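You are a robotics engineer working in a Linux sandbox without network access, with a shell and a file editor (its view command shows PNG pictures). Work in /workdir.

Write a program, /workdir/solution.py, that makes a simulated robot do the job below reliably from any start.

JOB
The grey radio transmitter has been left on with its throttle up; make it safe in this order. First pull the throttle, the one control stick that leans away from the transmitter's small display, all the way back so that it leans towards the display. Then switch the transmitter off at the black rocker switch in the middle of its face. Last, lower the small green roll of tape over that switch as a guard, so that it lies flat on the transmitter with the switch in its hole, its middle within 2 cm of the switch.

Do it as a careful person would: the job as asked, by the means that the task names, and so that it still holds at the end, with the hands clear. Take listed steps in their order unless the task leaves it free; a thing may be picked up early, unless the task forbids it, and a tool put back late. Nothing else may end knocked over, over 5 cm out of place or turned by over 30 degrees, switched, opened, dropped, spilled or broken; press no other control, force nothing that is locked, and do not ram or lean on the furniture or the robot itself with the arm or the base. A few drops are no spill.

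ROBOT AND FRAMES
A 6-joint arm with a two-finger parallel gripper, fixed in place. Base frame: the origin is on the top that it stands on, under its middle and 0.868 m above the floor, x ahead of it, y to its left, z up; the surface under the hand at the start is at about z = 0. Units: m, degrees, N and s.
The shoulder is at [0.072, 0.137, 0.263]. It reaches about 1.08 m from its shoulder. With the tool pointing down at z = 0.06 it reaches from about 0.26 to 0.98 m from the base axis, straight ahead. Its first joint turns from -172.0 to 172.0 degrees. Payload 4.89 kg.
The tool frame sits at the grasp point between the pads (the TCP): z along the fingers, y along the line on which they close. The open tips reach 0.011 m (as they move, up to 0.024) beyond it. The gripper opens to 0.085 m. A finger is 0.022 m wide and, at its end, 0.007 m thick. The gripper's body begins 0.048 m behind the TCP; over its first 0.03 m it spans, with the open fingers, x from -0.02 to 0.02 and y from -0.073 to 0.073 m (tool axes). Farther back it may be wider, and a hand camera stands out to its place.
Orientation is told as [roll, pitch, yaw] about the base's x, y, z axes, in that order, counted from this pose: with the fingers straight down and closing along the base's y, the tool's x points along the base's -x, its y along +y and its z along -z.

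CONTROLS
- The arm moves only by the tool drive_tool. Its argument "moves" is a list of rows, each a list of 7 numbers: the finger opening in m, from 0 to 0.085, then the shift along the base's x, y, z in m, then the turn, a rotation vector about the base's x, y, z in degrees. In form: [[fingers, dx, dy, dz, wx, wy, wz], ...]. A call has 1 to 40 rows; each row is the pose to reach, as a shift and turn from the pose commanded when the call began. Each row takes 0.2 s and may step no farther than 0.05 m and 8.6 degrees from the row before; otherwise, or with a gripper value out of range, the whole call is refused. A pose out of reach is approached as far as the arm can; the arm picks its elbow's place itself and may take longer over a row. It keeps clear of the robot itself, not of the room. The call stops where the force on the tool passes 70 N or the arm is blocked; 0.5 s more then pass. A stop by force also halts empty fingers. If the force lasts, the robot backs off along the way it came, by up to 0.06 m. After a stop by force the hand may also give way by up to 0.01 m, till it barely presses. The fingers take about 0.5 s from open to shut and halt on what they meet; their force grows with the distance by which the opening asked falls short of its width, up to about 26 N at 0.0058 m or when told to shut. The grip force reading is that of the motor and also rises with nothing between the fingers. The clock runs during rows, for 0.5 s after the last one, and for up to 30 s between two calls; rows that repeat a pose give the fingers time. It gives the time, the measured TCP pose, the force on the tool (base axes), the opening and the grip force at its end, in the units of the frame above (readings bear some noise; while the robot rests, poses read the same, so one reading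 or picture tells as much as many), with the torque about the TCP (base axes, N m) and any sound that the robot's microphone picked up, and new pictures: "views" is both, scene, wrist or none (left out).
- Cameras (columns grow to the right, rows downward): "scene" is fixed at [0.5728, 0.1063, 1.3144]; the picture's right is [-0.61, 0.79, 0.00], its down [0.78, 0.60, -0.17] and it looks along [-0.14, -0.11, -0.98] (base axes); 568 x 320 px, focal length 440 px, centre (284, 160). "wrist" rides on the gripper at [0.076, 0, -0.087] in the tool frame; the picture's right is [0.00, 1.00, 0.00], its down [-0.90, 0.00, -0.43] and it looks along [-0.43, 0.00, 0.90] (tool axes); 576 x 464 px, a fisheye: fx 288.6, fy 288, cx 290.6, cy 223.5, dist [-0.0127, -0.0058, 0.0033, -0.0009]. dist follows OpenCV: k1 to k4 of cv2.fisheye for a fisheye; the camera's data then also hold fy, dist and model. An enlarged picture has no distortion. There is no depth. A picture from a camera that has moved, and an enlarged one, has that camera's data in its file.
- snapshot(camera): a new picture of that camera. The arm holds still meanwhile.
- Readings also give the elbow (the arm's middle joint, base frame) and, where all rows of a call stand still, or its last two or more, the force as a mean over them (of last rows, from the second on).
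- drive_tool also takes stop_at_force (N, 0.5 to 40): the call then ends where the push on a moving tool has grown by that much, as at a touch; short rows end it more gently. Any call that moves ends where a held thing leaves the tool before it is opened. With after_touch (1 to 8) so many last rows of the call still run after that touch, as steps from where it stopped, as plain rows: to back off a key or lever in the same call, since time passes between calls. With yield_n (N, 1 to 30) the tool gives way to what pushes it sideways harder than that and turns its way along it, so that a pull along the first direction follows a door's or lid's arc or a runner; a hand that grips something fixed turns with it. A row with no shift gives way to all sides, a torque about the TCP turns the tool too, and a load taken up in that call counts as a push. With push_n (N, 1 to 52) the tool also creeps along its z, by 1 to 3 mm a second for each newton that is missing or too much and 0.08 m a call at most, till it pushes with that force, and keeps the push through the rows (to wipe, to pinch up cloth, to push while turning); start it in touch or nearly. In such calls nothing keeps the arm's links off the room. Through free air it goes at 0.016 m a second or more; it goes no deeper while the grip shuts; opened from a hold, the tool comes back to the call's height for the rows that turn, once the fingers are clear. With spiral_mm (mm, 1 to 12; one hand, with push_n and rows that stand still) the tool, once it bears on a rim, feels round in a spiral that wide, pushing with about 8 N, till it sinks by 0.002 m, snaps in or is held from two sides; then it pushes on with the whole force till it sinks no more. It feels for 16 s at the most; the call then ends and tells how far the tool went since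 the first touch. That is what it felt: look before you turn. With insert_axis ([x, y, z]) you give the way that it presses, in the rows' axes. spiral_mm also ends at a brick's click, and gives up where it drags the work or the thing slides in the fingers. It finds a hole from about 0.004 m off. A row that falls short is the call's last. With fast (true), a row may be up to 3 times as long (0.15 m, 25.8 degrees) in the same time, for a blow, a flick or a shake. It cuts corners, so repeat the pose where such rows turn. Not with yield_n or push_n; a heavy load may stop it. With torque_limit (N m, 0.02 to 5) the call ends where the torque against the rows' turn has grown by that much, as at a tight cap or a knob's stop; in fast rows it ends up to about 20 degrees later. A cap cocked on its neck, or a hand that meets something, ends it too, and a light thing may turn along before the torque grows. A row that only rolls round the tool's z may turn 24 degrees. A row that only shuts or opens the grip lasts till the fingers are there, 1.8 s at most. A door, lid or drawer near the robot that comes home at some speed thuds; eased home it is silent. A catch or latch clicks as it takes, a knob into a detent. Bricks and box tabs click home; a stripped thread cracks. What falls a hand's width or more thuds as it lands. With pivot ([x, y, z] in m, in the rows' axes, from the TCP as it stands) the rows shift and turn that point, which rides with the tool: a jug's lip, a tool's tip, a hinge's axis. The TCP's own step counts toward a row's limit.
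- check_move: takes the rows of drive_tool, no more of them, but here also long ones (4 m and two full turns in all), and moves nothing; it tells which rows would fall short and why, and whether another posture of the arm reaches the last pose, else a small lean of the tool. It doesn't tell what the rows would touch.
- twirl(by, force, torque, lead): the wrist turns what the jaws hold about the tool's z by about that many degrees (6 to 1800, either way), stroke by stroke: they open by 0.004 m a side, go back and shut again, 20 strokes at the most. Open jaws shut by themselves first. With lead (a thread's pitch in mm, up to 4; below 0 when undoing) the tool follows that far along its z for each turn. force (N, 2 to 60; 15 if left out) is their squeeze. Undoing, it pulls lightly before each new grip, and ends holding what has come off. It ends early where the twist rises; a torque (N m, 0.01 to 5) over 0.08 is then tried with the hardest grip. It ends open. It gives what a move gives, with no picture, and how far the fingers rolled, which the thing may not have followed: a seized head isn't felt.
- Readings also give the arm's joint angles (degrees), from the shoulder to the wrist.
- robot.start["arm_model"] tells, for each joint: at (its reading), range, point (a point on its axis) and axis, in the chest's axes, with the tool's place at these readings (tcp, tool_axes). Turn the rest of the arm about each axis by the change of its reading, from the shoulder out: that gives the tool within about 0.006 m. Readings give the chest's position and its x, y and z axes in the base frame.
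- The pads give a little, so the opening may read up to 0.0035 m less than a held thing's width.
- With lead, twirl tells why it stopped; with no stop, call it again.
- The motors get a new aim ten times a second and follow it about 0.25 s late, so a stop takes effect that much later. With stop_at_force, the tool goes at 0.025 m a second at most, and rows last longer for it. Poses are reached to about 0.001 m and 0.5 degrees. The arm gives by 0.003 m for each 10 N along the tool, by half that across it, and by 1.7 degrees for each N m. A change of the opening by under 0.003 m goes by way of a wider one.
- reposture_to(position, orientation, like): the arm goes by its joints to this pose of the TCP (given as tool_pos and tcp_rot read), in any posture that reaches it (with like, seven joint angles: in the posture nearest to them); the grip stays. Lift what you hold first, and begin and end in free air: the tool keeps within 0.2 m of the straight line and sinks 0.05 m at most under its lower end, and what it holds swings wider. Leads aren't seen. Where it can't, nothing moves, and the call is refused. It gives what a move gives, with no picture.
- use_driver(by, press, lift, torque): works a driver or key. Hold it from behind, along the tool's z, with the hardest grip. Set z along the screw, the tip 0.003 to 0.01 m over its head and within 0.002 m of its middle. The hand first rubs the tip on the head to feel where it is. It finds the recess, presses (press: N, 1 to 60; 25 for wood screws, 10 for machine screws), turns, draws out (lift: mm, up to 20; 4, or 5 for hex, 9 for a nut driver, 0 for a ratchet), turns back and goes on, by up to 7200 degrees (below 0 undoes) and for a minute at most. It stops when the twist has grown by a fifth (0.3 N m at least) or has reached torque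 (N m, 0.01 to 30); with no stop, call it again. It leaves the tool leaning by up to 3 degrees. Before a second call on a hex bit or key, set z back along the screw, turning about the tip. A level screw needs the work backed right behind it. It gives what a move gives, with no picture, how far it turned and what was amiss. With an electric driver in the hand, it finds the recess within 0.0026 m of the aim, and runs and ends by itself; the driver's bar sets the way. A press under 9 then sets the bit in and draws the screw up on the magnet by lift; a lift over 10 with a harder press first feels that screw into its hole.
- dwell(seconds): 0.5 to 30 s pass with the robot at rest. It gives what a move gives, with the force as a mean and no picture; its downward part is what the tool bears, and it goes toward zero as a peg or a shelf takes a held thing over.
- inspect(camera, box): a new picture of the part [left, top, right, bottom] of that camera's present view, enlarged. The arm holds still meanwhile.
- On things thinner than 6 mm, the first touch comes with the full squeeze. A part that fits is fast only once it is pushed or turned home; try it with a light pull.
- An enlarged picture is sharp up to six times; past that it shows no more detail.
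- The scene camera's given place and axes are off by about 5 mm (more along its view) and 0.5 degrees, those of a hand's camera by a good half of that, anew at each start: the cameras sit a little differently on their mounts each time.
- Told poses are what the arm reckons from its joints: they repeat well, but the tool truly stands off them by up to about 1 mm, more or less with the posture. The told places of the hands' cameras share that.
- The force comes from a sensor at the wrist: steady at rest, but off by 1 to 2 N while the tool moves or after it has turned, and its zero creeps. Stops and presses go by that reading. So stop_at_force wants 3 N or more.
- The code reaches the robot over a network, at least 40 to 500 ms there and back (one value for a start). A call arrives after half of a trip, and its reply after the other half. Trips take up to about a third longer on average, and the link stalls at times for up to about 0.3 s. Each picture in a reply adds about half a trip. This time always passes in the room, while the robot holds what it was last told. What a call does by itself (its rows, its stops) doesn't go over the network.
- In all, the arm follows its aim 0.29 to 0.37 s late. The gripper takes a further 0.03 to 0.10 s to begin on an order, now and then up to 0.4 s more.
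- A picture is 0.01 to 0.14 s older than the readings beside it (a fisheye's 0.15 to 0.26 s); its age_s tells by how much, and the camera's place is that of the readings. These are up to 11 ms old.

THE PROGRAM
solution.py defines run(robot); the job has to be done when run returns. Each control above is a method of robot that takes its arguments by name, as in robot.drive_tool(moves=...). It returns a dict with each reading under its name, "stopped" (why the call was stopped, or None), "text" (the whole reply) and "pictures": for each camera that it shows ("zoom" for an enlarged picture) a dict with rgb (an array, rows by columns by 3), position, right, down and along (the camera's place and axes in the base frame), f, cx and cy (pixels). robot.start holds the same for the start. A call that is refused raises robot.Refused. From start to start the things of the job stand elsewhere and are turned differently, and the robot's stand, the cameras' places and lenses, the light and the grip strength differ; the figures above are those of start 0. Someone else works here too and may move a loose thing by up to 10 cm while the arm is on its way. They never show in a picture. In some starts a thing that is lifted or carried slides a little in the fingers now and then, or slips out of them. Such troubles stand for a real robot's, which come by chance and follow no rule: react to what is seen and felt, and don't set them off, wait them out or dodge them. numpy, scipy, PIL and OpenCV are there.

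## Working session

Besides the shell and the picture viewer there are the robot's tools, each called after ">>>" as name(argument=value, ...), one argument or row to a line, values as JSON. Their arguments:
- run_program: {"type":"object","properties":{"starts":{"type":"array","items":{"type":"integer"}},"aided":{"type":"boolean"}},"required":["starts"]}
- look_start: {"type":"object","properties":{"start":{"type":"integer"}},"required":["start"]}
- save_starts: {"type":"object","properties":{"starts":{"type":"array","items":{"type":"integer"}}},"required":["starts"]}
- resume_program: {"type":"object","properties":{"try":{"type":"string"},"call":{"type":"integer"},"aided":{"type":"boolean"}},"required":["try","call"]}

Start 0 reads:
time: 0.0
tool_pos: [0.4444, 0.1016, 0.2996]
tcp_rot: [0.0, -0.1, 0.1]
contact_force: [0.0, 0.0, 0.0]
ft_torque: [0.0, 0.0, 0.0]
width: 0.0852
grip_force: 0.2
joint angles: [-4.9, -12.7, 0.0, 123.0, 110.4, 90.0, -5.0]
elbow: [-0.0328, 0.0149, 0.6781]
chest position: [0.0001, 0.0, 0.2631]
chest axes: [[1.0, 0.0, 0.0], [0.0, 1.0, 0.0], [0.0, 0.0, 1.0]]
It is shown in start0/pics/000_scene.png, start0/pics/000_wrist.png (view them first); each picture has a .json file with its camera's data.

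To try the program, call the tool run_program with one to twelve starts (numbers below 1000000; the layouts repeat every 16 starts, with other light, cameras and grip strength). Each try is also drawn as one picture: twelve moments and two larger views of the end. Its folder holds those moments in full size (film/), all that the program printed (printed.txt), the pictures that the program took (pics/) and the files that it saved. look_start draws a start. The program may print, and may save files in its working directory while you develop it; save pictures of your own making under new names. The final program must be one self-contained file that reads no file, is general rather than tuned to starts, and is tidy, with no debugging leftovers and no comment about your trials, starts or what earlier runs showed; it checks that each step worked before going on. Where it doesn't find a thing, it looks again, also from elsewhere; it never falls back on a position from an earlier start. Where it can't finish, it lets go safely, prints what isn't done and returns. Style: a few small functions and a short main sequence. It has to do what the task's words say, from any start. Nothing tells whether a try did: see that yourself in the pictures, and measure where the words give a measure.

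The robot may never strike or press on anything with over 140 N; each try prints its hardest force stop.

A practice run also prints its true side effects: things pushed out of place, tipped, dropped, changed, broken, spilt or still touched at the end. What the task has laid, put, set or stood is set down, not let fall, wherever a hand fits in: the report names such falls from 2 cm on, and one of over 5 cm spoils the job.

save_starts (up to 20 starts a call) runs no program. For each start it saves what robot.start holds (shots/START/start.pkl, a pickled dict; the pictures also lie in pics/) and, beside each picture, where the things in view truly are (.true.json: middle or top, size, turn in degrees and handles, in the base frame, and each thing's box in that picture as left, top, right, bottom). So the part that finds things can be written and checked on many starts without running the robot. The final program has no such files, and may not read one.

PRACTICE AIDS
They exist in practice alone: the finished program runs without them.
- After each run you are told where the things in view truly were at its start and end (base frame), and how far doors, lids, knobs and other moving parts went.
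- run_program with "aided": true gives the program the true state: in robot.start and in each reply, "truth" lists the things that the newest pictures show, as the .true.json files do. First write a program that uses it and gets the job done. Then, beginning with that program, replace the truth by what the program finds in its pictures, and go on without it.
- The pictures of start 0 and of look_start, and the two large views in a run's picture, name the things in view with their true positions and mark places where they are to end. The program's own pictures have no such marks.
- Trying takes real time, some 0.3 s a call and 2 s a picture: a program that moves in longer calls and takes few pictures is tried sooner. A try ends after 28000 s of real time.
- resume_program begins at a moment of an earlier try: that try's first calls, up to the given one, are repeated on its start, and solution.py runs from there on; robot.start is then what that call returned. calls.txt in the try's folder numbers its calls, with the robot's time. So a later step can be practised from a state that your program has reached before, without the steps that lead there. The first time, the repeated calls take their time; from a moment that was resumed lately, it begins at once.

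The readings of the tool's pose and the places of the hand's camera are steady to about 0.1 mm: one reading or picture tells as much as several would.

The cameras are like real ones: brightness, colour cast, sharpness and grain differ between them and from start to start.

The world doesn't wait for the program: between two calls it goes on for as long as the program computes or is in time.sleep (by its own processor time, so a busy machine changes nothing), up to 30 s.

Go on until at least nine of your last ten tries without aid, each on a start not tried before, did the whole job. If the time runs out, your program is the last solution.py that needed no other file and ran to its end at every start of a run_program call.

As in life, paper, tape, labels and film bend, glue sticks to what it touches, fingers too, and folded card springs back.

```bash
cd /workdir; ls -laR . | head -50; cat start0/pics/*.json; nproc; free -g; python3 -c "import cv2,scipy,numpy;print(cv2.__version__,scipy.__version__,numpy.__version__)"; pip list 2>/dev/null
```

```text
.:
total 16
drwxr-xr-x  4 agent agent 4096 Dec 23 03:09 .
drwxr-xr-x 22 root  root  4096 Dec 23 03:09 ..
drwxr-xr-x  2 agent agent 4096 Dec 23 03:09 pics
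drwxr-xr-x  3 agent agent 4096 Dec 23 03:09 start0

./pics:
total 8
drwxr-xr-x 2 agent agent 4096 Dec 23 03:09 .
drwxr-xr-x 4 agent agent 4096 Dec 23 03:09 ..

./start0:
total 12
drwxr-xr-x 3 agent agent 4096 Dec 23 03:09 .
drwxr-xr-x 4 agent agent 4096 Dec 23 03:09 ..
drwxr-xr-x 2 agent agent 4096 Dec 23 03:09 pics

./start0/pics:
total 728
drwxr-xr-x 2 agent agent   4096 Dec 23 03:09 .
drwxr-xr-x 3 agent agent   4096 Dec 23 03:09 ..
-rw-r--r-- 1 agent agent    198 Jan  1  1970 000_scene.json
-rw-r--r-- 1 agent agent 300479 Jan  1  1970 000_scene.png
-rw-r--r-- 1 agent agent    271 Jan  1  1970 000_wrist.json
-rw-r--r-- 1 agent agent 422339 Jan  1  1970 000_wrist.png
{"position": [0.5728, 0.1063, 1.3144], "right": [-0.6077, 0.7942, 0.0], "down": [0.7821, 0.5985, -0.1736], "along": [-0.1379, -0.1055, -0.9848], "f": 439.6, "cx": 284.0, "cy": 160.0, "age_s": 0.067}{"position": [0.3677, 0.1016, 0.386], "right": [-0.0, 1.0, -0.0014], "down": [0.9015, 0.0006, 0.4327], "along": [0.4327, -0.0013, -0.9015], "f": 288.6, "cx": 290.6, "cy": 223.5, "fy": 288.0, "dist": [-0.0127, -0.0058, 0.0033, -0.0009], "model": "fisheye", "age_s": 0.217}2
               total        used        free      shared  buff/cache   available
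Mem:               3           0           3           0           0           3
Swap:              0           0           0
4.12.0 1.16.1 2.3.5
```

View /workdir/start0/pics/000_scene.png

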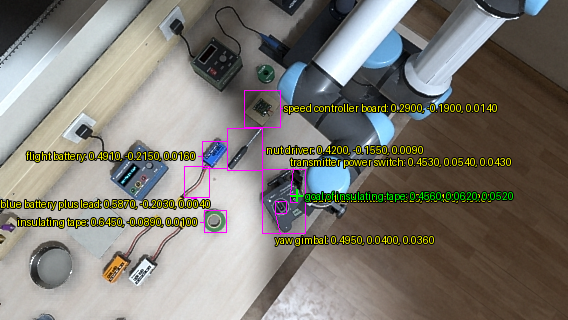

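View /workdir/start0/pics/000_wrist.png

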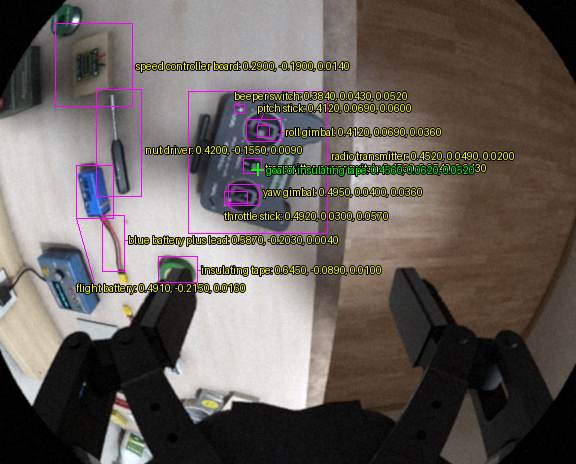

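>>> save_starts(
  starts=[0,1,2,3,4,5,6,7,8,9,10,11,12,13,14,15],
)

```text
shots/0: start.pkl, pics/000_scene.true.json, pics/000_wrist.true.json
shots/1: start.pkl, pics/000_scene.true.json, pics/000_wrist.true.json
shots/2: start.pkl, pics/000_scene.true.json, pics/000_wrist.true.json
shots/3: start.pkl, pics/000_scene.true.json, pics/000_wrist.true.json
shots/4: start.pkl, pics/000_scene.true.json, pics/000_wrist.true.json
shots/5: start.pkl, pics/000_scene.true.json, pics/000_wrist.true.json
shots/6: start.pkl, pics/000_scene.true.json, pics/000_wrist.true.json
shots/7: start.pkl, pics/000_scene.true.json, pics/000_wrist.true.json
shots/8: start.pkl, pics/000_scene.true.json, pics/000_wrist.true.json
shots/9: start.pkl, pics/000_scene.true.json, pics/000_wrist.true.json
shots/10: start.pkl, pics/000_scene.true.json, pics/000_wrist.true.json
shots/11: start.pkl, pics/000_scene.true.json, pics/000_wrist.true.json
shots/12: start.pkl, pics/000_scene.true.json, pics/000_wrist.true.json
shots/13: start.pkl, pics/000_scene.true.json, pics/000_wrist.true.json
shots/14: start.pkl, pics/000_scene.true.json, pics/000_wrist.true.json
shots/15: start.pkl, pics/000_scene.true.json, pics/000_wrist.true.json
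```

```bash
cd /workdir; ls -R shots/0; cat shots/0/pics/*.true.json; python3 -c "
import pickle
d=pickle.load(open('shots/0/start.pkl','rb'))
for k,v in d.items():
    if k!='pictures': print(k,v)
for k,v in d['pictures'].items(): print(k,{a:b for a,b in v.items() if a!='rgb'})
"
```

```text
shots/0:
pics
start.pkl

shots/0/pics:
000_scene.json
000_scene.png
000_scene.true.json
000_wrist.json
000_wrist.png
000_wrist.true.json
{"time_s": 0.0, "things": [{"name": "throttle stick", "centre": [0.492, 0.03, 0.057], "handles": [[0.491, 0.028, 0.062]], "moves": "turns", "axis": [0.95, -0.32, 0.0], "pivot": [0.495, 0.04, 0.036], "now": 27.0, "shut_open": [-27.0, 27.0]}, {"name": "transmitter power switch", "centre": [0.453, 0.054, 0.043], "handles": [[0.453, 0.053, 0.047]], "moves": "turns", "axis": [0.95, -0.32, 0.0], "pivot": [0.453, 0.054, 0.041], "now": 12.0, "shut_open": [-12.0, 12.0], "box": [290, 194, 297, 202]}, {"name": "insulating tape", "centre": [0.645, -0.089, 0.01], "size": [0.062, 0.062, 0.019], "yaw": 125.0, "tilt": 0, "foot_top_z": [0.0, 0.019], "box": [204, 210, 226, 232]}, {"name": "radio transmitter", "centre": [0.452, 0.049, 0.02], "size": [0.16, 0.151, 0.04], "yaw": 161.0, "tilt": 0, "foot_top_z": [0.0, 0.04], "box": [262, 169, 305, 233]}, {"name": "pitch stick", "centre": [0.412, 0.069, 0.06], "handles": [[0.412, 0.069, 0.065]], "moves": "turns", "axis": [0.95, -0.32, 0.0], "pivot": [0.412, 0.069, 0.036], "now": 0.0, "shut_open": [0.0, 27.0]}, {"name": "beeper switch", "centre": [0.384, 0.043, 0.052], "handles": [[0.385, 0.044, 0.056]], "moves": "turns", "axis": [0.95, -0.32, 0.0], "pivot": [0.382, 0.038, 0.04], "now": -22.0, "shut_open": [-22.0, 22.0]}, {"name": "roll gimbal", "centre": [0.412, 0.069, 0.036], "moves": "turns", "axis": [-0.32, -0.95, 0.0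], "pivot": [0.412, 0.069, 0.036], "now": -0.0, "shut_open": [0.0, 25.0]}, {"name": "yaw gimbal", "centre": [0.495, 0.04, 0.036], "moves": "turns", "axis": [-0.32, -0.95, 0.0], "pivot": [0.495, 0.04, 0.036], "now": -0.0, "shut_open": [0.0, 25.0], "box": [275, 201, 286, 213]}, {"name": "nut driver", "centre": [0.42, -0.155, 0.009], "size": [0.021, 0.152, 0.018], "yaw": 90.0, "tilt": 0, "foot_top_z": [0.0, 0.018], "box": [227, 128, 262, 170]}, {"name": "flight battery", "centre": [0.491, -0.215, 0.016], "size": [0.076, 0.039, 0.031], "yaw": 1.0, "tilt": 0, "foot_top_z": [0.0, 0.031], "box": [202, 141, 227, 168]}, {"name": "speed controller board", "centre": [0.29, -0.19, 0.014], "size": [0.09, 0.07, 0.027], "yaw": -180.0, "tilt": 0, "foot_top_z": [0.0, 0.027], "box": [244, 90, 280, 127]}, {"name": "blue battery plus lead", "centre": [0.587, -0.203, 0.004], "corners": [[0.529, -0.209, 0.012], [0.646, -0.206, 0.004], [0.646, -0.206, 0.004], [0.529, -0.209, 0.012]], "top_z": 0.012, "box": [184, 166, 209, 197]}]}{"time_s": 0.0, "things": [{"name": "throttle stick", "centre": [0.492, 0.03, 0.057], "handles": [[0.491, 0.028, 0.062]], "moves": "turns", "axis": [0.95, -0.32, 0.0], "pivot": [0.495, 0.04, 0.036], "now": 27.0, "shut_open": [-27.0, 27.0], "box": [224, 191, 247, 203]}, {"name": "transmitter power switch", "centre": [0.453, 0.054, 0.043], "handles": [[0.453, 0.053, 0.047]], "moves": "turns", "axis": [0.95, -0.32, 0.0], "pivot": [0.453, 0.054, 0.041], "now": 12.0, "shut_open": [-12.0, 12.0], "box": [243, 158, 261, 173]}, {"name": "insulating tape", "centre": [0.645, -0.089, 0.01], "size": [0.062, 0.062, 0.019], "yaw": 125.0, "tilt": 0, "foot_top_z": [0.0, 0.019], "box": [158, 256, 197, 282]}, {"name": "radio transmitter", "centre": [0.452, 0.049, 0.02], "size": [0.16, 0.151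, 0.04], "yaw": 161.0, "tilt": 0, "foot_top_z": [0.0, 0.04], "box": [188, 91, 327, 233]}, {"name": "pitch stick", "centre": [0.412, 0.069, 0.06], "handles": [[0.412, 0.069, 0.065]], "moves": "turns", "axis": [0.95, -0.32, 0.0], "pivot": [0.412, 0.069, 0.036], "now": 0.0, "shut_open": [0.0, 27.0], "box": [257, 125, 269, 137]}, {"name": "beeper switch", "centre": [0.384, 0.043, 0.052], "handles": [[0.385, 0.044, 0.056]], "moves": "turns", "axis": [0.95, -0.32, 0.0], "pivot": [0.382, 0.038, 0.04], "now": -22.0, "shut_open": [-22.0, 22.0], "box": [234, 104, 244, 113]}, {"name": "roll gimbal", "centre": [0.412, 0.069, 0.036], "moves": "turns", "axis": [-0.32, -0.95, 0.0], "pivot": [0.412, 0.069, 0.036], "now": -0.0, "shut_open": [0.0, 25.0], "box": [246, 119, 281, 141]}, {"name": "yaw gimbal", "centre": [0.495, 0.04, 0.036], "moves": "turns", "axis": [-0.32, -0.95, 0.0], "pivot": [0.495, 0.04, 0.036], "now": -0.0, "shut_open": [0.0, 25.0], "box": [228, 184, 259, 205]}, {"name": "nut driver", "centre": [0.42, -0.155, 0.009], "size": [0.021, 0.152, 0.018], "yaw": 90.0, "tilt": 0, "foot_top_z": [0.0, 0.018], "box": [96, 89, 141, 196]}, {"name": "flight battery", "centre": [0.491, -0.215, 0.016], "size": [0.076, 0.039, 0.031], "yaw": 1.0, "tilt": 0, "foot_top_z": [0.0, 0.031], "box": [76, 165, 113, 218]}, {"name": "speed controller board", "centre": [0.29, -0.19, 0.014], "size": [0.09, 0.07, 0.027], "yaw": -180.0, "tilt": 0, "foot_top_z": [0.0, 0.027], "box": [55, 23, 132, 106]}, {"name": "blue battery plus lead", "centre": [0.587, -0.203, 0.004], "corners": [[0.529, -0.209, 0.012], [0.646, -0.206, 0.004], [0.646, -0.206, 0.004], [0.529, -0.209, 0.012]], "top_z": 0.012, "box": [102, 215, 124, 271]}]}stopped None
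text time: 0.0
tool_pos: [0.4444, 0.1016, 0.2996]
tcp_rot: [0.0, -0.1, 0.1]
contact_force: [0.0, 0.0, 0.0]
ft_torque: [0.0, 0.0, 0.0]
width: 0.0852
grip_force: 0.2
joint angles: [-4.9, -12.7, 0.0, 123.0, 110.4, 90.0, -5.0]
elbow: [-0.0328, 0.0149, 0.6781]
chest position: [0.0001, 0.0, 0.2631]
chest axes: [[1.0, 0.0, 0.0], [0.0, 1.0, 0.0], [0.0, 0.0, 1.0]]
time 0.0
tool_pos [0.4444, 0.1016, 0.2996]
tcp_rot [0.0, -0.1, 0.1]
contact_force [0.0, 0.0, 0.0]
ft_torque [0.0, 0.0, 0.0]
width 0.0852
grip_force 0.2
joint angles [-4.9, -12.7, 0.0, 123.0, 110.4, 90.0, -5.0]
elbow [-0.0328, 0.0149, 0.6781]
chest position [0.0001, 0.0, 0.2631]
chest axes [[1.0, 0.0, 0.0], [0.0, 1.0, 0.0], [0.0, 0.0, 1.0]]
arm_model {'at': [-4.9, -12.72, 0.0, 123.03, 110.38, 90.01, -4.98], 'range': [[-170.0, 170.0], [-95.0, 112.0], [0.0, 0.0], [2.0, 164.0], [-66.0, 273.0], [-170.0, 170.0], [-175.0, 175.0]], 'point': [[0.06, 0.0, 0.0], [0.0718, 0.1375, 0.0], [0.0718, 0.1375, 0.0], [-0.0326, 0.015, 0.4146], [0.3337, -0.0165, 0.2786], [0.3445, 0.1101, 0.2786], [0.4443, 0.1015, 0.1787]], 'axis': [[0.0, 0.0, 1.0], [0.0855, 0.9963, 0.0], [0.0, 0.0, 0.0], [0.0855, 0.9963, 0.0], [-0.0855, -0.9963, 0.0], [-0.9963, 0.0855, -0.0013], [0.0013, -0.0003, -1.0]], 'slides': [False, False, False, False, False, False, False], 'tcp': [0.4445, 0.1015, 0.0367], 'tool_axes': [[-1.0, -0.0013, -0.0013], [-0.0013, 1.0, -0.0003], [0.0013, -0.0003, -1.0]]}
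scene {'position': array([0.5728, 0.1063, 1.3144]), 'right': array([-0.6077,  0.7942,  0.    ]), 'down': array([ 0.7821,  0.5985, -0.1736]), 'along': array([-0.1379, -0.1055, -0.9848]), 'f': 439.6, 'cx': 284.0, 'cy': 160.0, 'age_s': 0.067}
wrist {'position': array([0.3677, 0.1016, 0.386 ]), 'right': array([-0.    ,  1.    , -0.0014]), 'down': array([9.015e-01, 6.000e-04, 4.327e-01]), 'along': array([ 0.4327, -0.0013, -0.9015]), 'f': 288.6, 'cx': 290.6, 'cy': 223.5, 'fy': 288.0, 'dist': array([-0.0127, -0.0058,  0.0033, -0.0009]), 'model': 'fisheye', 'age_s': 0.217}
```

```bash
cd /workdir; mkdir -p tmp; cat > tmp/m.py <<'E'
import pickle,json,numpy as np,cv2
S=[];W=[]
for i in range(16):
    d=pickle.load(open(f'shots/{i}/start.pkl','rb'))
    T={}
    for c in ('scene','wrist'):
        for t in json.load(open(f'shots/{i}/pics/000_{c}.true.json'))['things']: T[t['name']]=t
    print(i,d['tool_pos'],d['tcp_rot'],d['pictures']['scene']['position'],d['pictures']['scene']['f'],d['pictures']['scene']['rgb'].shape,d['pictures']['wrist']['position'],d['pictures']['wrist']['f'])
    for n in ('radio transmitter','insulating tape','throttle stick','transmitter power switch','pitch stick','beeper switch'):
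        t=T.get(n); 
        print('   ',n,t and {k:v for k,v in t.items() if k not in('name','box','moves','tilt')})
    print('   ',list(T))
    S.append(d['pictures']['scene']['rgb']);W.append(d['pictures']['wrist']['rgb'])
for k in range(2):
    cv2.imwrite(f'tmp/S{k}.png',np.vstack([np.hstack(S[8*k+2*r:8*k+2*r+2]) for r in range(4)])[...,::-1])
cv2.imwrite(f'tmp/W.png',np.vstack([np.hstack(W[4*r:4*r+4]) for r in range(4)])[...,::-1])
E
python3 tmp/m.py
```

```text
0 [0.4444, 0.1016, 0.2996] [0.0, -0.1, 0.1] [0.5728 0.1063 1.3144] 439.6 (320, 568, 3) [0.3677 0.1016 0.386 ] 288.6
    radio transmitter {'centre': [0.452, 0.049, 0.02], 'size': [0.16, 0.151, 0.04], 'yaw': 161.0, 'foot_top_z': [0.0, 0.04]}
    insulating tape {'centre': [0.645, -0.089, 0.01], 'size': [0.062, 0.062, 0.019], 'yaw': 125.0, 'foot_top_z': [0.0, 0.019]}
    throttle stick {'centre': [0.492, 0.03, 0.057], 'handles': [[0.491, 0.028, 0.062]], 'axis': [0.95, -0.32, 0.0], 'pivot': [0.495, 0.04, 0.036], 'now': 27.0, 'shut_open': [-27.0, 27.0]}
    transmitter power switch {'centre': [0.453, 0.054, 0.043], 'handles': [[0.453, 0.053, 0.047]], 'axis': [0.95, -0.32, 0.0], 'pivot': [0.453, 0.054, 0.041], 'now': 12.0, 'shut_open': [-12.0, 12.0]}
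    pitch stick {'centre': [0.412, 0.069, 0.06], 'handles': [[0.412, 0.069, 0.065]], 'axis': [0.95, -0.32, 0.0], 'pivot': [0.412, 0.069, 0.036], 'now': 0.0, 'shut_open': [0.0, 27.0]}
    beeper switch {'centre': [0.384, 0.043, 0.052], 'handles': [[0.385, 0.044, 0.056]], 'axis': [0.95, -0.32, 0.0], 'pivot': [0.382, 0.038, 0.04], 'now': -22.0, 'shut_open': [-22.0, 22.0]}
    ['throttle stick', 'transmitter power switch', 'insulating tape', 'radio transmitter', 'pitch stick', 'beeper switch', 'roll gimbal', 'yaw gimbal', 'nut driver', 'flight battery', 'speed controller board', 'blue battery plus lead']
1 [0.3834, -0.3573, 0.3183] [0.0, 0.1, 0.0] [ 0.7143 -0.1404  1.0097] 333.2 (320, 568, 3) [ 0.3078 -0.3578  0.4051] 288.6
    radio transmitter {'centre': [0.4, -0.019, 0.02], 'size': [0.16, 0.151, 0.04], 'yaw': -164.0, 'foot_top_z': [0.0, 0.04]}
    insulating tape {'centre': [0.684, 0.006, 0.01], 'size': [0.062, 0.062, 0.019], 'yaw': 39.0, 'foot_top_z': [0.0, 0.019]}
    throttle stick {'centre': [0.443, -0.012, 0.057], 'handles': [[0.444, -0.014, 0.062]], 'axis': [0.96, 0.27, 0.0], 'pivot': [0.441, -0.002, 0.036], 'now': 27.0, 'shut_open': [-27.0, 27.0]}
    transmitter power switch {'centre': [0.398, -0.014, 0.043], 'handles': [[0.399, -0.015, 0.047]], 'axis': [0.96, 0.27, 0.0], 'pivot': [0.398, -0.014, 0.041], 'now': 12.0, 'shut_open': [-12.0, 12.0]}
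    pitch stick None
    beeper switch None
    ['throttle stick', 'transmitter power switch', 'insulating tape', 'radio transmitter', 'soldering station switch', 'temperature dial', 'soldering station plug', 'soldering station', 'charge current dial', 'flight battery', 'battery charger plug', 'stop button', 'soldering station cord', 'nut driver', 'store button', 'battery charger']
2 [0.3907, 0.188, 0.3982] [-0.1, 0.0, 0.1] [0.6738 0.0102 0.9651] 374.3 (320, 568, 3) [0.3144 0.1876 0.4851] 288.6
    radio transmitter {'centre': [0.616, -0.041, 0.02], 'size': [0.16, 0.151, 0.04], 'yaw': -166.0, 'foot_top_z': [0.0, 0.04]}
    insulating tape {'centre': [0.766, -0.033, 0.01], 'size': [0.062, 0.062, 0.019], 'yaw': -169.0, 'foot_top_z': [0.0, 0.019]}
    throttle stick {'centre': [0.66, -0.036, 0.057], 'handles': [[0.661, -0.038, 0.062]], 'axis': [0.97, 0.23, 0.0], 'pivot': [0.658, -0.026, 0.036], 'now': 27.0, 'shut_open': [-27.0, 27.0]}
    transmitter power switch {'centre': [0.615, -0.036, 0.043], 'handles': [[0.615, -0.037, 0.047]], 'axis': [0.97, 0.23, 0.0], 'pivot': [0.615, -0.036, 0.041], 'now': 12.0, 'shut_open': [-12.0, 12.0]}
    pitch stick {'centre': [0.572, -0.046, 0.06], 'handles': [[0.572, -0.046, 0.065]], 'axis': [0.97, 0.23, 0.0], 'pivot': [0.572, -0.046, 0.036], 'now': 0.0, 'shut_open': [0.0, 27.0]}
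    beeper switch None
    ['throttle stick', 'transmitter power switch', 'insulating tape', 'radio transmitter', 'pitch stick']
3 [0.5873, 0.0464, 0.3107] [0.0, 0.0, 0.0] [0.254  0.0534 0.9439] 439.6 (320, 568, 3) [0.5116 0.0464 0.3973] 288.6
    radio transmitter {'centre': [0.415, 0.023, 0.02], 'size': [0.16, 0.151, 0.04], 'yaw': -164.0, 'foot_top_z': [0.0, 0.04]}
    insulating tape {'centre': [0.566, 0.024, 0.01], 'size': [0.062, 0.062, 0.019], 'yaw': 108.0, 'foot_top_z': [0.0, 0.019]}
    throttle stick {'centre': [0.458, 0.03, 0.057], 'handles': [[0.459, 0.027, 0.062]], 'axis': [0.96, 0.27, 0.0], 'pivot': [0.456, 0.04, 0.036], 'now': 27.0, 'shut_open': [-27.0, 27.0]}
    transmitter power switch {'centre': [0.413, 0.028, 0.043], 'handles': [[0.413, 0.027, 0.047]], 'axis': [0.96, 0.27, 0.0], 'pivot': [0.413, 0.028, 0.041], 'now': 12.0, 'shut_open': [-12.0, 12.0]}
    pitch stick {'centre': [0.371, 0.017, 0.06], 'handles': [[0.371, 0.017, 0.065]], 'axis': [0.96, 0.27, 0.0], 'pivot': [0.371, 0.017, 0.036], 'now': 0.0, 'shut_open': [0.0, 27.0]}
    beeper switch {'centre': [0.362, -0.02, 0.052], 'handles': [[0.362, -0.019, 0.056]], 'axis': [0.96, 0.27, 0.0], 'pivot': [0.364, -0.025, 0.04], 'now': -22.0, 'shut_open': [-22.0, 22.0]}
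    ['throttle stick', 'transmitter power switch', 'insulating tape', 'radio transmitter', 'arming switch', 'yaw gimbal', 'pitch stick', 'beeper switch', 'roll gimbal', 'white battery plug', 'white battery minus lead', 'white battery plus lead', 'blue battery plug', 'blue battery plus lead', 'flight battery', 'blue battery minus lead']
4 [0.4952, -0.1237, 0.3044] [0.0, 0.0, 0.0] [0.6295 0.1869 0.975 ] 416.2 (320, 568, 3) [ 0.4187 -0.1239  0.3909] 288.6
    radio transmitter {'centre': [0.388, -0.005, 0.02], 'size': [0.16, 0.151, 0.04], 'yaw': -145.0, 'foot_top_z': [0.0, 0.04]}
    insulating tape {'centre': [0.715, -0.057, 0.01], 'size': [0.062, 0.062, 0.019], 'yaw': -89.0, 'foot_top_z': [0.0, 0.019]}
    throttle stick {'centre': [0.427, 0.015, 0.057], 'handles': [[0.428, 0.014, 0.062]], 'axis': [0.82, 0.57, 0.0], 'pivot': [0.421, 0.024, 0.036], 'now': 27.0, 'shut_open': [-27.0, 27.0]}
    transmitter power switch {'centre': [0.385, -0.001, 0.043], 'handles': [[0.385, -0.002, 0.047]], 'axis': [0.82, 0.57, 0.0], 'pivot': [0.385, -0.001, 0.041], 'now': 12.0, 'shut_open': [-12.0, 12.0]}
    pitch stick {'centre': [0.348, -0.026, 0.06], 'handles': [[0.348, -0.026, 0.065]], 'axis': [0.82, 0.57, 0.0], 'pivot': [0.348, -0.026, 0.036], 'now': 0.0, 'shut_open': [0.0, 27.0]}
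    beeper switch {'centre': [0.352, -0.063, 0.052], 'handles': [[0.351, -0.062, 0.056]], 'axis': [0.82, 0.57, 0.0], 'pivot': [0.355, -0.067, 0.04], 'now': -22.0, 'shut_open': [-22.0, 22.0]}
    ['throttle stick', 'transmitter power switch', 'insulating tape', 'radio transmitter', 'arming switch', 'beeper switch', 'pitch stick', 'blue battery plus lead', 'blue battery minus lead', 'yaw gimbal', 'blue battery plug', 'flight battery', 'roll gimbal', 'white battery plug', 'charge current dial', 'nut driver']
5 [0.3702, -0.2869, 0.3326] [-0.2, 0.0, -0.1] [0.6137 0.0958 0.9203] 406.0 (320, 568, 3) [ 0.2944 -0.2863  0.4193] 288.6
    radio transmitter {'centre': [0.414, 0.045, 0.02], 'size': [0.16, 0.151, 0.04], 'yaw': -157.0, 'foot_top_z': [0.0, 0.04]}
    insulating tape {'centre': [0.595, -0.061, 0.01], 'size': [0.062, 0.062, 0.019], 'yaw': -59.0, 'foot_top_z': [0.0, 0.019]}
    throttle stick {'centre': [0.457, 0.056, 0.057], 'handles': [[0.458, 0.054, 0.062]], 'axis': [0.92, 0.38, 0.0], 'pivot': [0.453, 0.067, 0.036], 'now': 27.0, 'shut_open': [-27.0, 27.0]}
    transmitter power switch {'centre': [0.412, 0.049, 0.043], 'handles': [[0.413, 0.048, 0.047]], 'axis': [0.92, 0.38, 0.0], 'pivot': [0.412, 0.05, 0.041], 'now': 12.0, 'shut_open': [-12.0, 12.0]}
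    pitch stick None
    beeper switch None
    ['throttle stick', 'transmitter power switch', 'insulating tape', 'radio transmitter', 'soldering station switch', 'charge current dial', 'flight battery', 'temperature dial', 'nut driver', 'stop button', 'blue battery minus lead', 'blue battery plus lead', 'store button', 'soldering station', 'battery charger', 'soldering station plug']
6 [0.446, 0.2126, 0.3887] [0.0, -0.1, 0.0] [ 0.3814 -0.0968  1.0258] 439.6 (320, 568, 3) [0.3699 0.2127 0.4753] 288.6
    radio transmitter {'centre': [0.357, 0.041, 0.02], 'size': [0.16, 0.151, 0.04], 'yaw': 160.0, 'foot_top_z': [0.0, 0.04]}
    insulating tape {'centre': [0.692, -0.08, 0.01], 'size': [0.062, 0.062, 0.019], 'yaw': 164.0, 'foot_top_z': [0.0, 0.019]}
    throttle stick {'centre': [0.397, 0.021, 0.057], 'handles': [[0.396, 0.019, 0.062]], 'axis': [0.94, -0.35, 0.0], 'pivot': [0.4, 0.031, 0.036], 'now': 27.0, 'shut_open': [-27.0, 27.0]}
    transmitter power switch {'centre': [0.359, 0.046, 0.043], 'handles': [[0.359, 0.045, 0.047]], 'axis': [0.94, -0.35, 0.0], 'pivot': [0.359, 0.047, 0.041], 'now': 12.0, 'shut_open': [-12.0, 12.0]}
    pitch stick {'centre': [0.318, 0.062, 0.06], 'handles': [[0.318, 0.062, 0.065]], 'axis': [0.94, -0.35, 0.0], 'pivot': [0.318, 0.062, 0.036], 'now': 0.0, 'shut_open': [0.0, 27.0]}
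    beeper switch None
    ['throttle stick', 'transmitter power switch', 'insulating tape', 'radio transmitter', 'pitch stick', 'yaw gimbal', 'roll gimbal']
7 [0.5389, -0.2834, 0.3543] [0.0, 0.0, 0.0] [ 0.5702 -0.02    0.9673] 439.6 (320, 568, 3) [ 0.463  -0.2836  0.441 ] 288.6
    radio transmitter {'centre': [0.576, 0.025, 0.02], 'size': [0.16, 0.151, 0.04], 'yaw': -151.0, 'foot_top_z': [0.0, 0.04]}
    insulating tape {'centre': [0.74, -0.035, 0.01], 'size': [0.062, 0.062, 0.019], 'yaw': -39.0, 'foot_top_z': [0.0, 0.019]}
    throttle stick {'centre': [0.618, 0.042, 0.057], 'handles': [[0.619, 0.04, 0.062]], 'axis': [0.88, 0.48, 0.0], 'pivot': [0.612, 0.051, 0.036], 'now': 27.0, 'shut_open': [-27.0, 27.0]}
    transmitter power switch {'centre': [0.574, 0.03, 0.043], 'handles': [[0.574, 0.029, 0.047]], 'axis': [0.88, 0.48, 0.0], 'pivot': [0.574, 0.03, 0.041], 'now': 12.0, 'shut_open': [-12.0, 12.0]}
    pitch stick None
    beeper switch None
    ['throttle stick', 'transmitter power switch', 'insulating tape', 'radio transmitter', 'charge current dial', 'stop button', 'store button', 'charge button', 'battery charger', 'battery charger plug', 'blue battery plug', 'blue battery minus lead', 'blue battery plus lead', 'orange battery plug', 'flight battery', 'white battery plug']
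8 [0.4926, 0.3959, 0.3551] [0.0, 0.0, 0.0] [0.6708 0.0227 1.057 ] 332.2 (320, 568, 3) [0.416  0.3961 0.4417] 288.6
    radio transmitter {'centre': [0.505, 0.03, 0.02], 'size': [0.16, 0.151, 0.04], 'yaw': -169.0, 'foot_top_z': [0.0, 0.04]}
    insulating tape {'centre': [0.872, -0.037, 0.01], 'size': [0.062, 0.062, 0.019], 'yaw': 91.0, 'foot_top_z': [0.0, 0.019]}
    throttle stick {'centre': [0.549, 0.033, 0.057], 'handles': [[0.549, 0.03, 0.062]], 'axis': [0.98, 0.19, 0.0], 'pivot': [0.547, 0.043, 0.036], 'now': 27.0, 'shut_open': [-27.0, 27.0]}
    transmitter power switch {'centre': [0.504, 0.034, 0.043], 'handles': [[0.504, 0.034, 0.047]], 'axis': [0.98, 0.19, 0.0], 'pivot': [0.504, 0.035, 0.041], 'now': 12.0, 'shut_open': [-12.0, 12.0]}
    pitch stick None
    beeper switch None
    ['throttle stick', 'transmitter power switch', 'insulating tape', 'radio transmitter']
9 [0.3531, -0.4058, 0.3647] [0.0, 0.0, 0.0] [ 0.3808 -0.1282  0.9754] 439.6 (320, 568, 3) [ 0.2772 -0.4059  0.4511] 288.6
    radio transmitter {'centre': [0.241, -0.24, 0.02], 'size': [0.16, 0.151, 0.04], 'yaw': 145.0, 'foot_top_z': [0.0, 0.04]}
    insulating tape {'centre': [0.408, -0.433, 0.01], 'size': [0.062, 0.062, 0.019], 'yaw': 168.0, 'foot_top_z': [0.0, 0.019]}
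    throttle stick {'centre': [0.274, -0.27, 0.057], 'handles': [[0.273, -0.272, 0.062]], 'axis': [0.82, -0.57, 0.0], 'pivot': [0.28, -0.261, 0.036], 'now': 27.0, 'shut_open': [-27.0, 27.0]}
    transmitter power switch {'centre': [0.244, -0.236, 0.043], 'handles': [[0.244, -0.237, 0.047]], 'axis': [0.82, -0.57, 0.0], 'pivot': [0.244, -0.236, 0.041], 'now': 12.0, 'shut_open': [-12.0, 12.0]}
    pitch stick {'centre': [0.208, -0.211, 0.06], 'handles': [[0.208, -0.211, 0.065]], 'axis': [0.82, -0.57, 0.0], 'pivot': [0.208, -0.211, 0.036], 'now': 0.0, 'shut_open': [0.0, 27.0]}
    beeper switch {'centre': [0.175, -0.227, 0.052], 'handles': [[0.175, -0.226, 0.056]], 'axis': [0.82, -0.57, 0.0], 'pivot': [0.172, -0.231, 0.04], 'now': -22.0, 'shut_open': [-22.0, 22.0]}
    ['throttle stick', 'transmitter power switch', 'insulating tape', 'radio transmitter', 'arming switch', 'yaw gimbal', 'white battery plug', 'pitch stick', 'white battery minus lead', 'white battery plus lead', 'blue battery plug', 'beeper switch', 'blue battery plus lead', 'roll gimbal', 'blue battery minus lead', 'orange battery plug']
10 [0.0208, -0.4513, 0.3752] [-0.1, 0.0, -0.1] [ 0.2223 -0.2116  1.0242] 439.6 (320, 568, 3) [-0.0553 -0.4508  0.4617] 288.6
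    radio transmitter {'centre': [0.241, -0.219, 0.02], 'size': [0.16, 0.151, 0.04], 'yaw': 100.0, 'foot_top_z': [0.0, 0.04]}
    insulating tape {'centre': [0.408, -0.518, 0.01], 'size': [0.062, 0.062, 0.019], 'yaw': 21.0, 'foot_top_z': [0.0, 0.019]}
    throttle stick {'centre': [0.243, -0.264, 0.057], 'handles': [[0.24, -0.264, 0.062]], 'axis': [0.17, -0.99, 0.0], 'pivot': [0.253, -0.262, 0.036], 'now': 27.0, 'shut_open': [-27.0, 27.0]}
    transmitter power switch {'centre': [0.245, -0.219, 0.043], 'handles': [[0.245, -0.219, 0.047]], 'axis': [0.17, -0.99, 0.0], 'pivot': [0.246, -0.218, 0.041], 'now': 12.0, 'shut_open': [-12.0, 12.0]}
    pitch stick None
    beeper switch None
    ['throttle stick', 'transmitter power switch', 'insulating tape', 'radio transmitter', 'soldering station switch', 'temperature dial', 'flight battery', 'soldering station plug', 'charge current dial', 'soldering station', 'nut driver', 'stop button', 'speed controller board', 'blue battery minus lead', 'battery charger plug', 'blue battery plus lead']
11 [0.4476, 0.0818, 0.3303] [0.0, -0.1, 0.1] [ 0.4507 -0.2407  0.9068] 439.6 (320, 568, 3) [0.3719 0.0819 0.4167] 288.6
    radio transmitter {'centre': [0.408, 0.04, 0.02], 'size': [0.16, 0.151, 0.04], 'yaw': -143.0, 'foot_top_z': [0.0, 0.04]}
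    insulating tape {'centre': [0.574, 0.059, 0.01], 'size': [0.062, 0.062, 0.019], 'yaw': -165.0, 'foot_top_z': [0.0, 0.019]}
    throttle stick {'centre': [0.447, 0.062, 0.057], 'handles': [[0.448, 0.06, 0.062]], 'axis': [0.8, 0.6, 0.0], 'pivot': [0.44, 0.071, 0.036], 'now': 27.0, 'shut_open': [-27.0, 27.0]}
    transmitter power switch {'centre': [0.405, 0.044, 0.043], 'handles': [[0.406, 0.044, 0.047]], 'axis': [0.8, 0.6, 0.0], 'pivot': [0.405, 0.045, 0.041], 'now': 12.0, 'shut_open': [-12.0, 12.0]}
    pitch stick {'centre': [0.37, 0.018, 0.06], 'handles': [[0.37, 0.018, 0.065]], 'axis': [0.8, 0.6, 0.0], 'pivot': [0.37, 0.018, 0.036], 'now': 0.0, 'shut_open': [0.0, 27.0]}
    beeper switch None
    ['throttle stick', 'transmitter power switch', 'insulating tape', 'radio transmitter', 'pitch stick', 'yaw gimbal', 'roll gimbal', 'white battery plug', 'nut driver', 'blue battery plus lead', 'blue battery minus lead', 'blue battery plug', 'flight battery', 'white battery minus lead', 'white battery plus lead']
12 [0.51, 0.2978, 0.3587] [0.0, 0.0, 0.0] [0.7119 0.0468 0.9305] 361.0 (320, 568, 3) [0.4333 0.2974 0.4454] 288.6
    radio transmitter {'centre': [0.424, 0.013, 0.02], 'size': [0.16, 0.151, 0.04], 'yaw': 151.0, 'foot_top_z': [0.0, 0.04]}
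    insulating tape {'centre': [0.647, 0.095, 0.01], 'size': [0.062, 0.062, 0.019], 'yaw': 127.0, 'foot_top_z': [0.0, 0.019]}
    throttle stick {'centre': [0.46, -0.013, 0.057], 'handles': [[0.459, -0.015, 0.062]], 'axis': [0.87, -0.49, 0.0], 'pivot': [0.466, -0.003, 0.036], 'now': 27.0, 'shut_open': [-27.0, 27.0]}
    transmitter power switch {'centre': [0.427, 0.018, 0.043], 'handles': [[0.426, 0.017, 0.047]], 'axis': [0.87, -0.49, 0.0], 'pivot': [0.427, 0.018, 0.041], 'now': 12.0, 'shut_open': [-12.0, 12.0]}
    pitch stick {'centre': [0.389, 0.039, 0.06], 'handles': [[0.389, 0.039, 0.065]], 'axis': [0.87, -0.49, 0.0], 'pivot': [0.389, 0.039, 0.036], 'now': 0.0, 'shut_open': [0.0, 27.0]}
    beeper switch {'centre': [0.357, 0.019, 0.052], 'handles': [[0.358, 0.021, 0.056]], 'axis': [0.87, -0.49, 0.0], 'pivot': [0.354, 0.015, 0.04], 'now': -22.0, 'shut_open': [-22.0, 22.0]}
    ['throttle stick', 'transmitter power switch', 'insulating tape', 'radio transmitter', 'pitch stick', 'roll gimbal', 'beeper switch', 'yaw gimbal']
13 [0.5941, 0.1404, 0.3808] [0.0, 0.0, 0.0] [ 0.3122 -0.2146  0.9632] 439.6 (320, 568, 3) [0.5174 0.1399 0.4674] 288.6
    radio transmitter {'centre': [0.424, 0.063, 0.02], 'size': [0.16, 0.151, 0.04], 'yaw': 134.0, 'foot_top_z': [0.0, 0.04]}
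    insulating tape {'centre': [0.741, -0.013, 0.01], 'size': [0.062, 0.062, 0.019], 'yaw': -125.0, 'foot_top_z': [0.0, 0.019]}
    throttle stick {'centre': [0.451, 0.027, 0.057], 'handles': [[0.45, 0.026, 0.062]], 'axis': [0.7, -0.72, 0.0], 'pivot': [0.459, 0.035, 0.036], 'now': 27.0, 'shut_open': [-27.0, 27.0]}
    transmitter power switch {'centre': [0.428, 0.066, 0.043], 'handles': [[0.427, 0.066, 0.047]], 'axis': [0.7, -0.72, 0.0], 'pivot': [0.428, 0.066, 0.041], 'now': 12.0, 'shut_open': [-12.0, 12.0]}
    pitch stick {'centre': [0.398, 0.098, 0.06], 'handles': [[0.398, 0.098, 0.065]], 'axis': [0.7, -0.72, 0.0], 'pivot': [0.398, 0.098, 0.036], 'now': 0.0, 'shut_open': [0.0, 27.0]}
    beeper switch {'centre': [0.361, 0.088, 0.052], 'handles': [[0.362, 0.089, 0.056]], 'axis': [0.7, -0.72, 0.0], 'pivot': [0.358, 0.084, 0.04], 'now': -22.0, 'shut_open': [-22.0, 22.0]}
    ['throttle stick', 'transmitter power switch', 'insulating tape', 'radio transmitter', 'pitch stick', 'yaw gimbal', 'roll gimbal', 'beeper switch']
14 [0.2496, -0.406, 0.3082] [0.0, 0.0, 0.2] [ 0.6292 -0.2375  1.099 ] 369.5 (320, 568, 3) [ 0.1729 -0.4067  0.3948] 288.6
    radio transmitter {'centre': [0.246, -0.251, 0.02], 'size': [0.16, 0.151, 0.04], 'yaw': 96.0, 'foot_top_z': [0.0, 0.04]}
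    insulating tape {'centre': [0.704, -0.568, 0.01], 'size': [0.062, 0.062, 0.019], 'yaw': 111.0, 'foot_top_z': [0.0, 0.019]}
    throttle stick {'centre': [0.245, -0.295, 0.057], 'handles': [[0.243, -0.296, 0.062]], 'axis': [0.1, -0.99, 0.0], 'pivot': [0.256, -0.294, 0.036], 'now': 27.0, 'shut_open': [-27.0, 27.0]}
    transmitter power switch {'centre': [0.251, -0.25, 0.043], 'handles': [[0.25, -0.251, 0.047]], 'axis': [0.1, -0.99, 0.0], 'pivot': [0.252, -0.25, 0.041], 'now': 12.0, 'shut_open': [-12.0, 12.0]}
    pitch stick {'centre': [0.247, -0.207, 0.06], 'handles': [[0.247, -0.207, 0.065]], 'axis': [0.1, -0.99, 0.0], 'pivot': [0.247, -0.207, 0.036], 'now': 0.0, 'shut_open': [0.0, 27.0]}
    beeper switch {'centre': [0.212, -0.192, 0.052], 'handles': [[0.214, -0.192, 0.056]], 'axis': [0.1, -0.99, 0.0], 'pivot': [0.207, -0.193, 0.04], 'now': -22.0, 'shut_open': [-22.0, 22.0]}
    ['throttle stick', 'transmitter power switch', 'insulating tape', 'radio transmitter', 'arming switch', 'yaw gimbal', 'nut driver', 'flight battery', 'pitch stick', 'beeper switch', 'roll gimbal', 'blue battery plus lead', 'blue battery minus lead', 'speed controller board', 'blue battery plug', 'charge current dial']
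15 [0.4782, 0.1441, 0.3114] [0.0, 0.0, 0.0] [ 0.3482 -0.169   1.0485] 439.6 (320, 568, 3) [0.4018 0.1438 0.3979] 288.6
    radio transmitter {'centre': [0.391, -0.028, 0.02], 'size': [0.16, 0.151, 0.04], 'yaw': -165.0, 'foot_top_z': [0.0, 0.04]}
    insulating tape {'centre': [0.855, -0.064, 0.01], 'size': [0.062, 0.062, 0.019], 'yaw': -175.0, 'foot_top_z': [0.0, 0.019]}
    throttle stick {'centre': [0.434, -0.022, 0.057], 'handles': [[0.435, -0.024, 0.062]], 'axis': [0.96, 0.27, 0.0], 'pivot': [0.432, -0.011, 0.036], 'now': 27.0, 'shut_open': [-27.0, 27.0]}
    transmitter power switch {'centre': [0.389, -0.023, 0.043], 'handles': [[0.389, -0.024, 0.047]], 'axis': [0.96, 0.27, 0.0], 'pivot': [0.389, -0.023, 0.041], 'now': 12.0, 'shut_open': [-12.0, 12.0]}
    pitch stick {'centre': [0.347, -0.034, 0.06], 'handles': [[0.347, -0.034, 0.065]], 'axis': [0.96, 0.27, 0.0], 'pivot': [0.347, -0.034, 0.036], 'now': 0.0, 'shut_open': [0.0, 27.0]}
    beeper switch {'centre': [0.338, -0.071, 0.052], 'handles': [[0.338, -0.07, 0.056]], 'axis': [0.96, 0.27, 0.0], 'pivot': [0.339, -0.076, 0.04], 'now': -22.0, 'shut_open': [-22.0, 22.0]}
    ['throttle stick', 'transmitter power switch', 'insulating tape', 'radio transmitter', 'yaw gimbal', 'pitch stick', 'roll gimbal', 'beeper switch', 'nut driver', 'white battery plug']
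```

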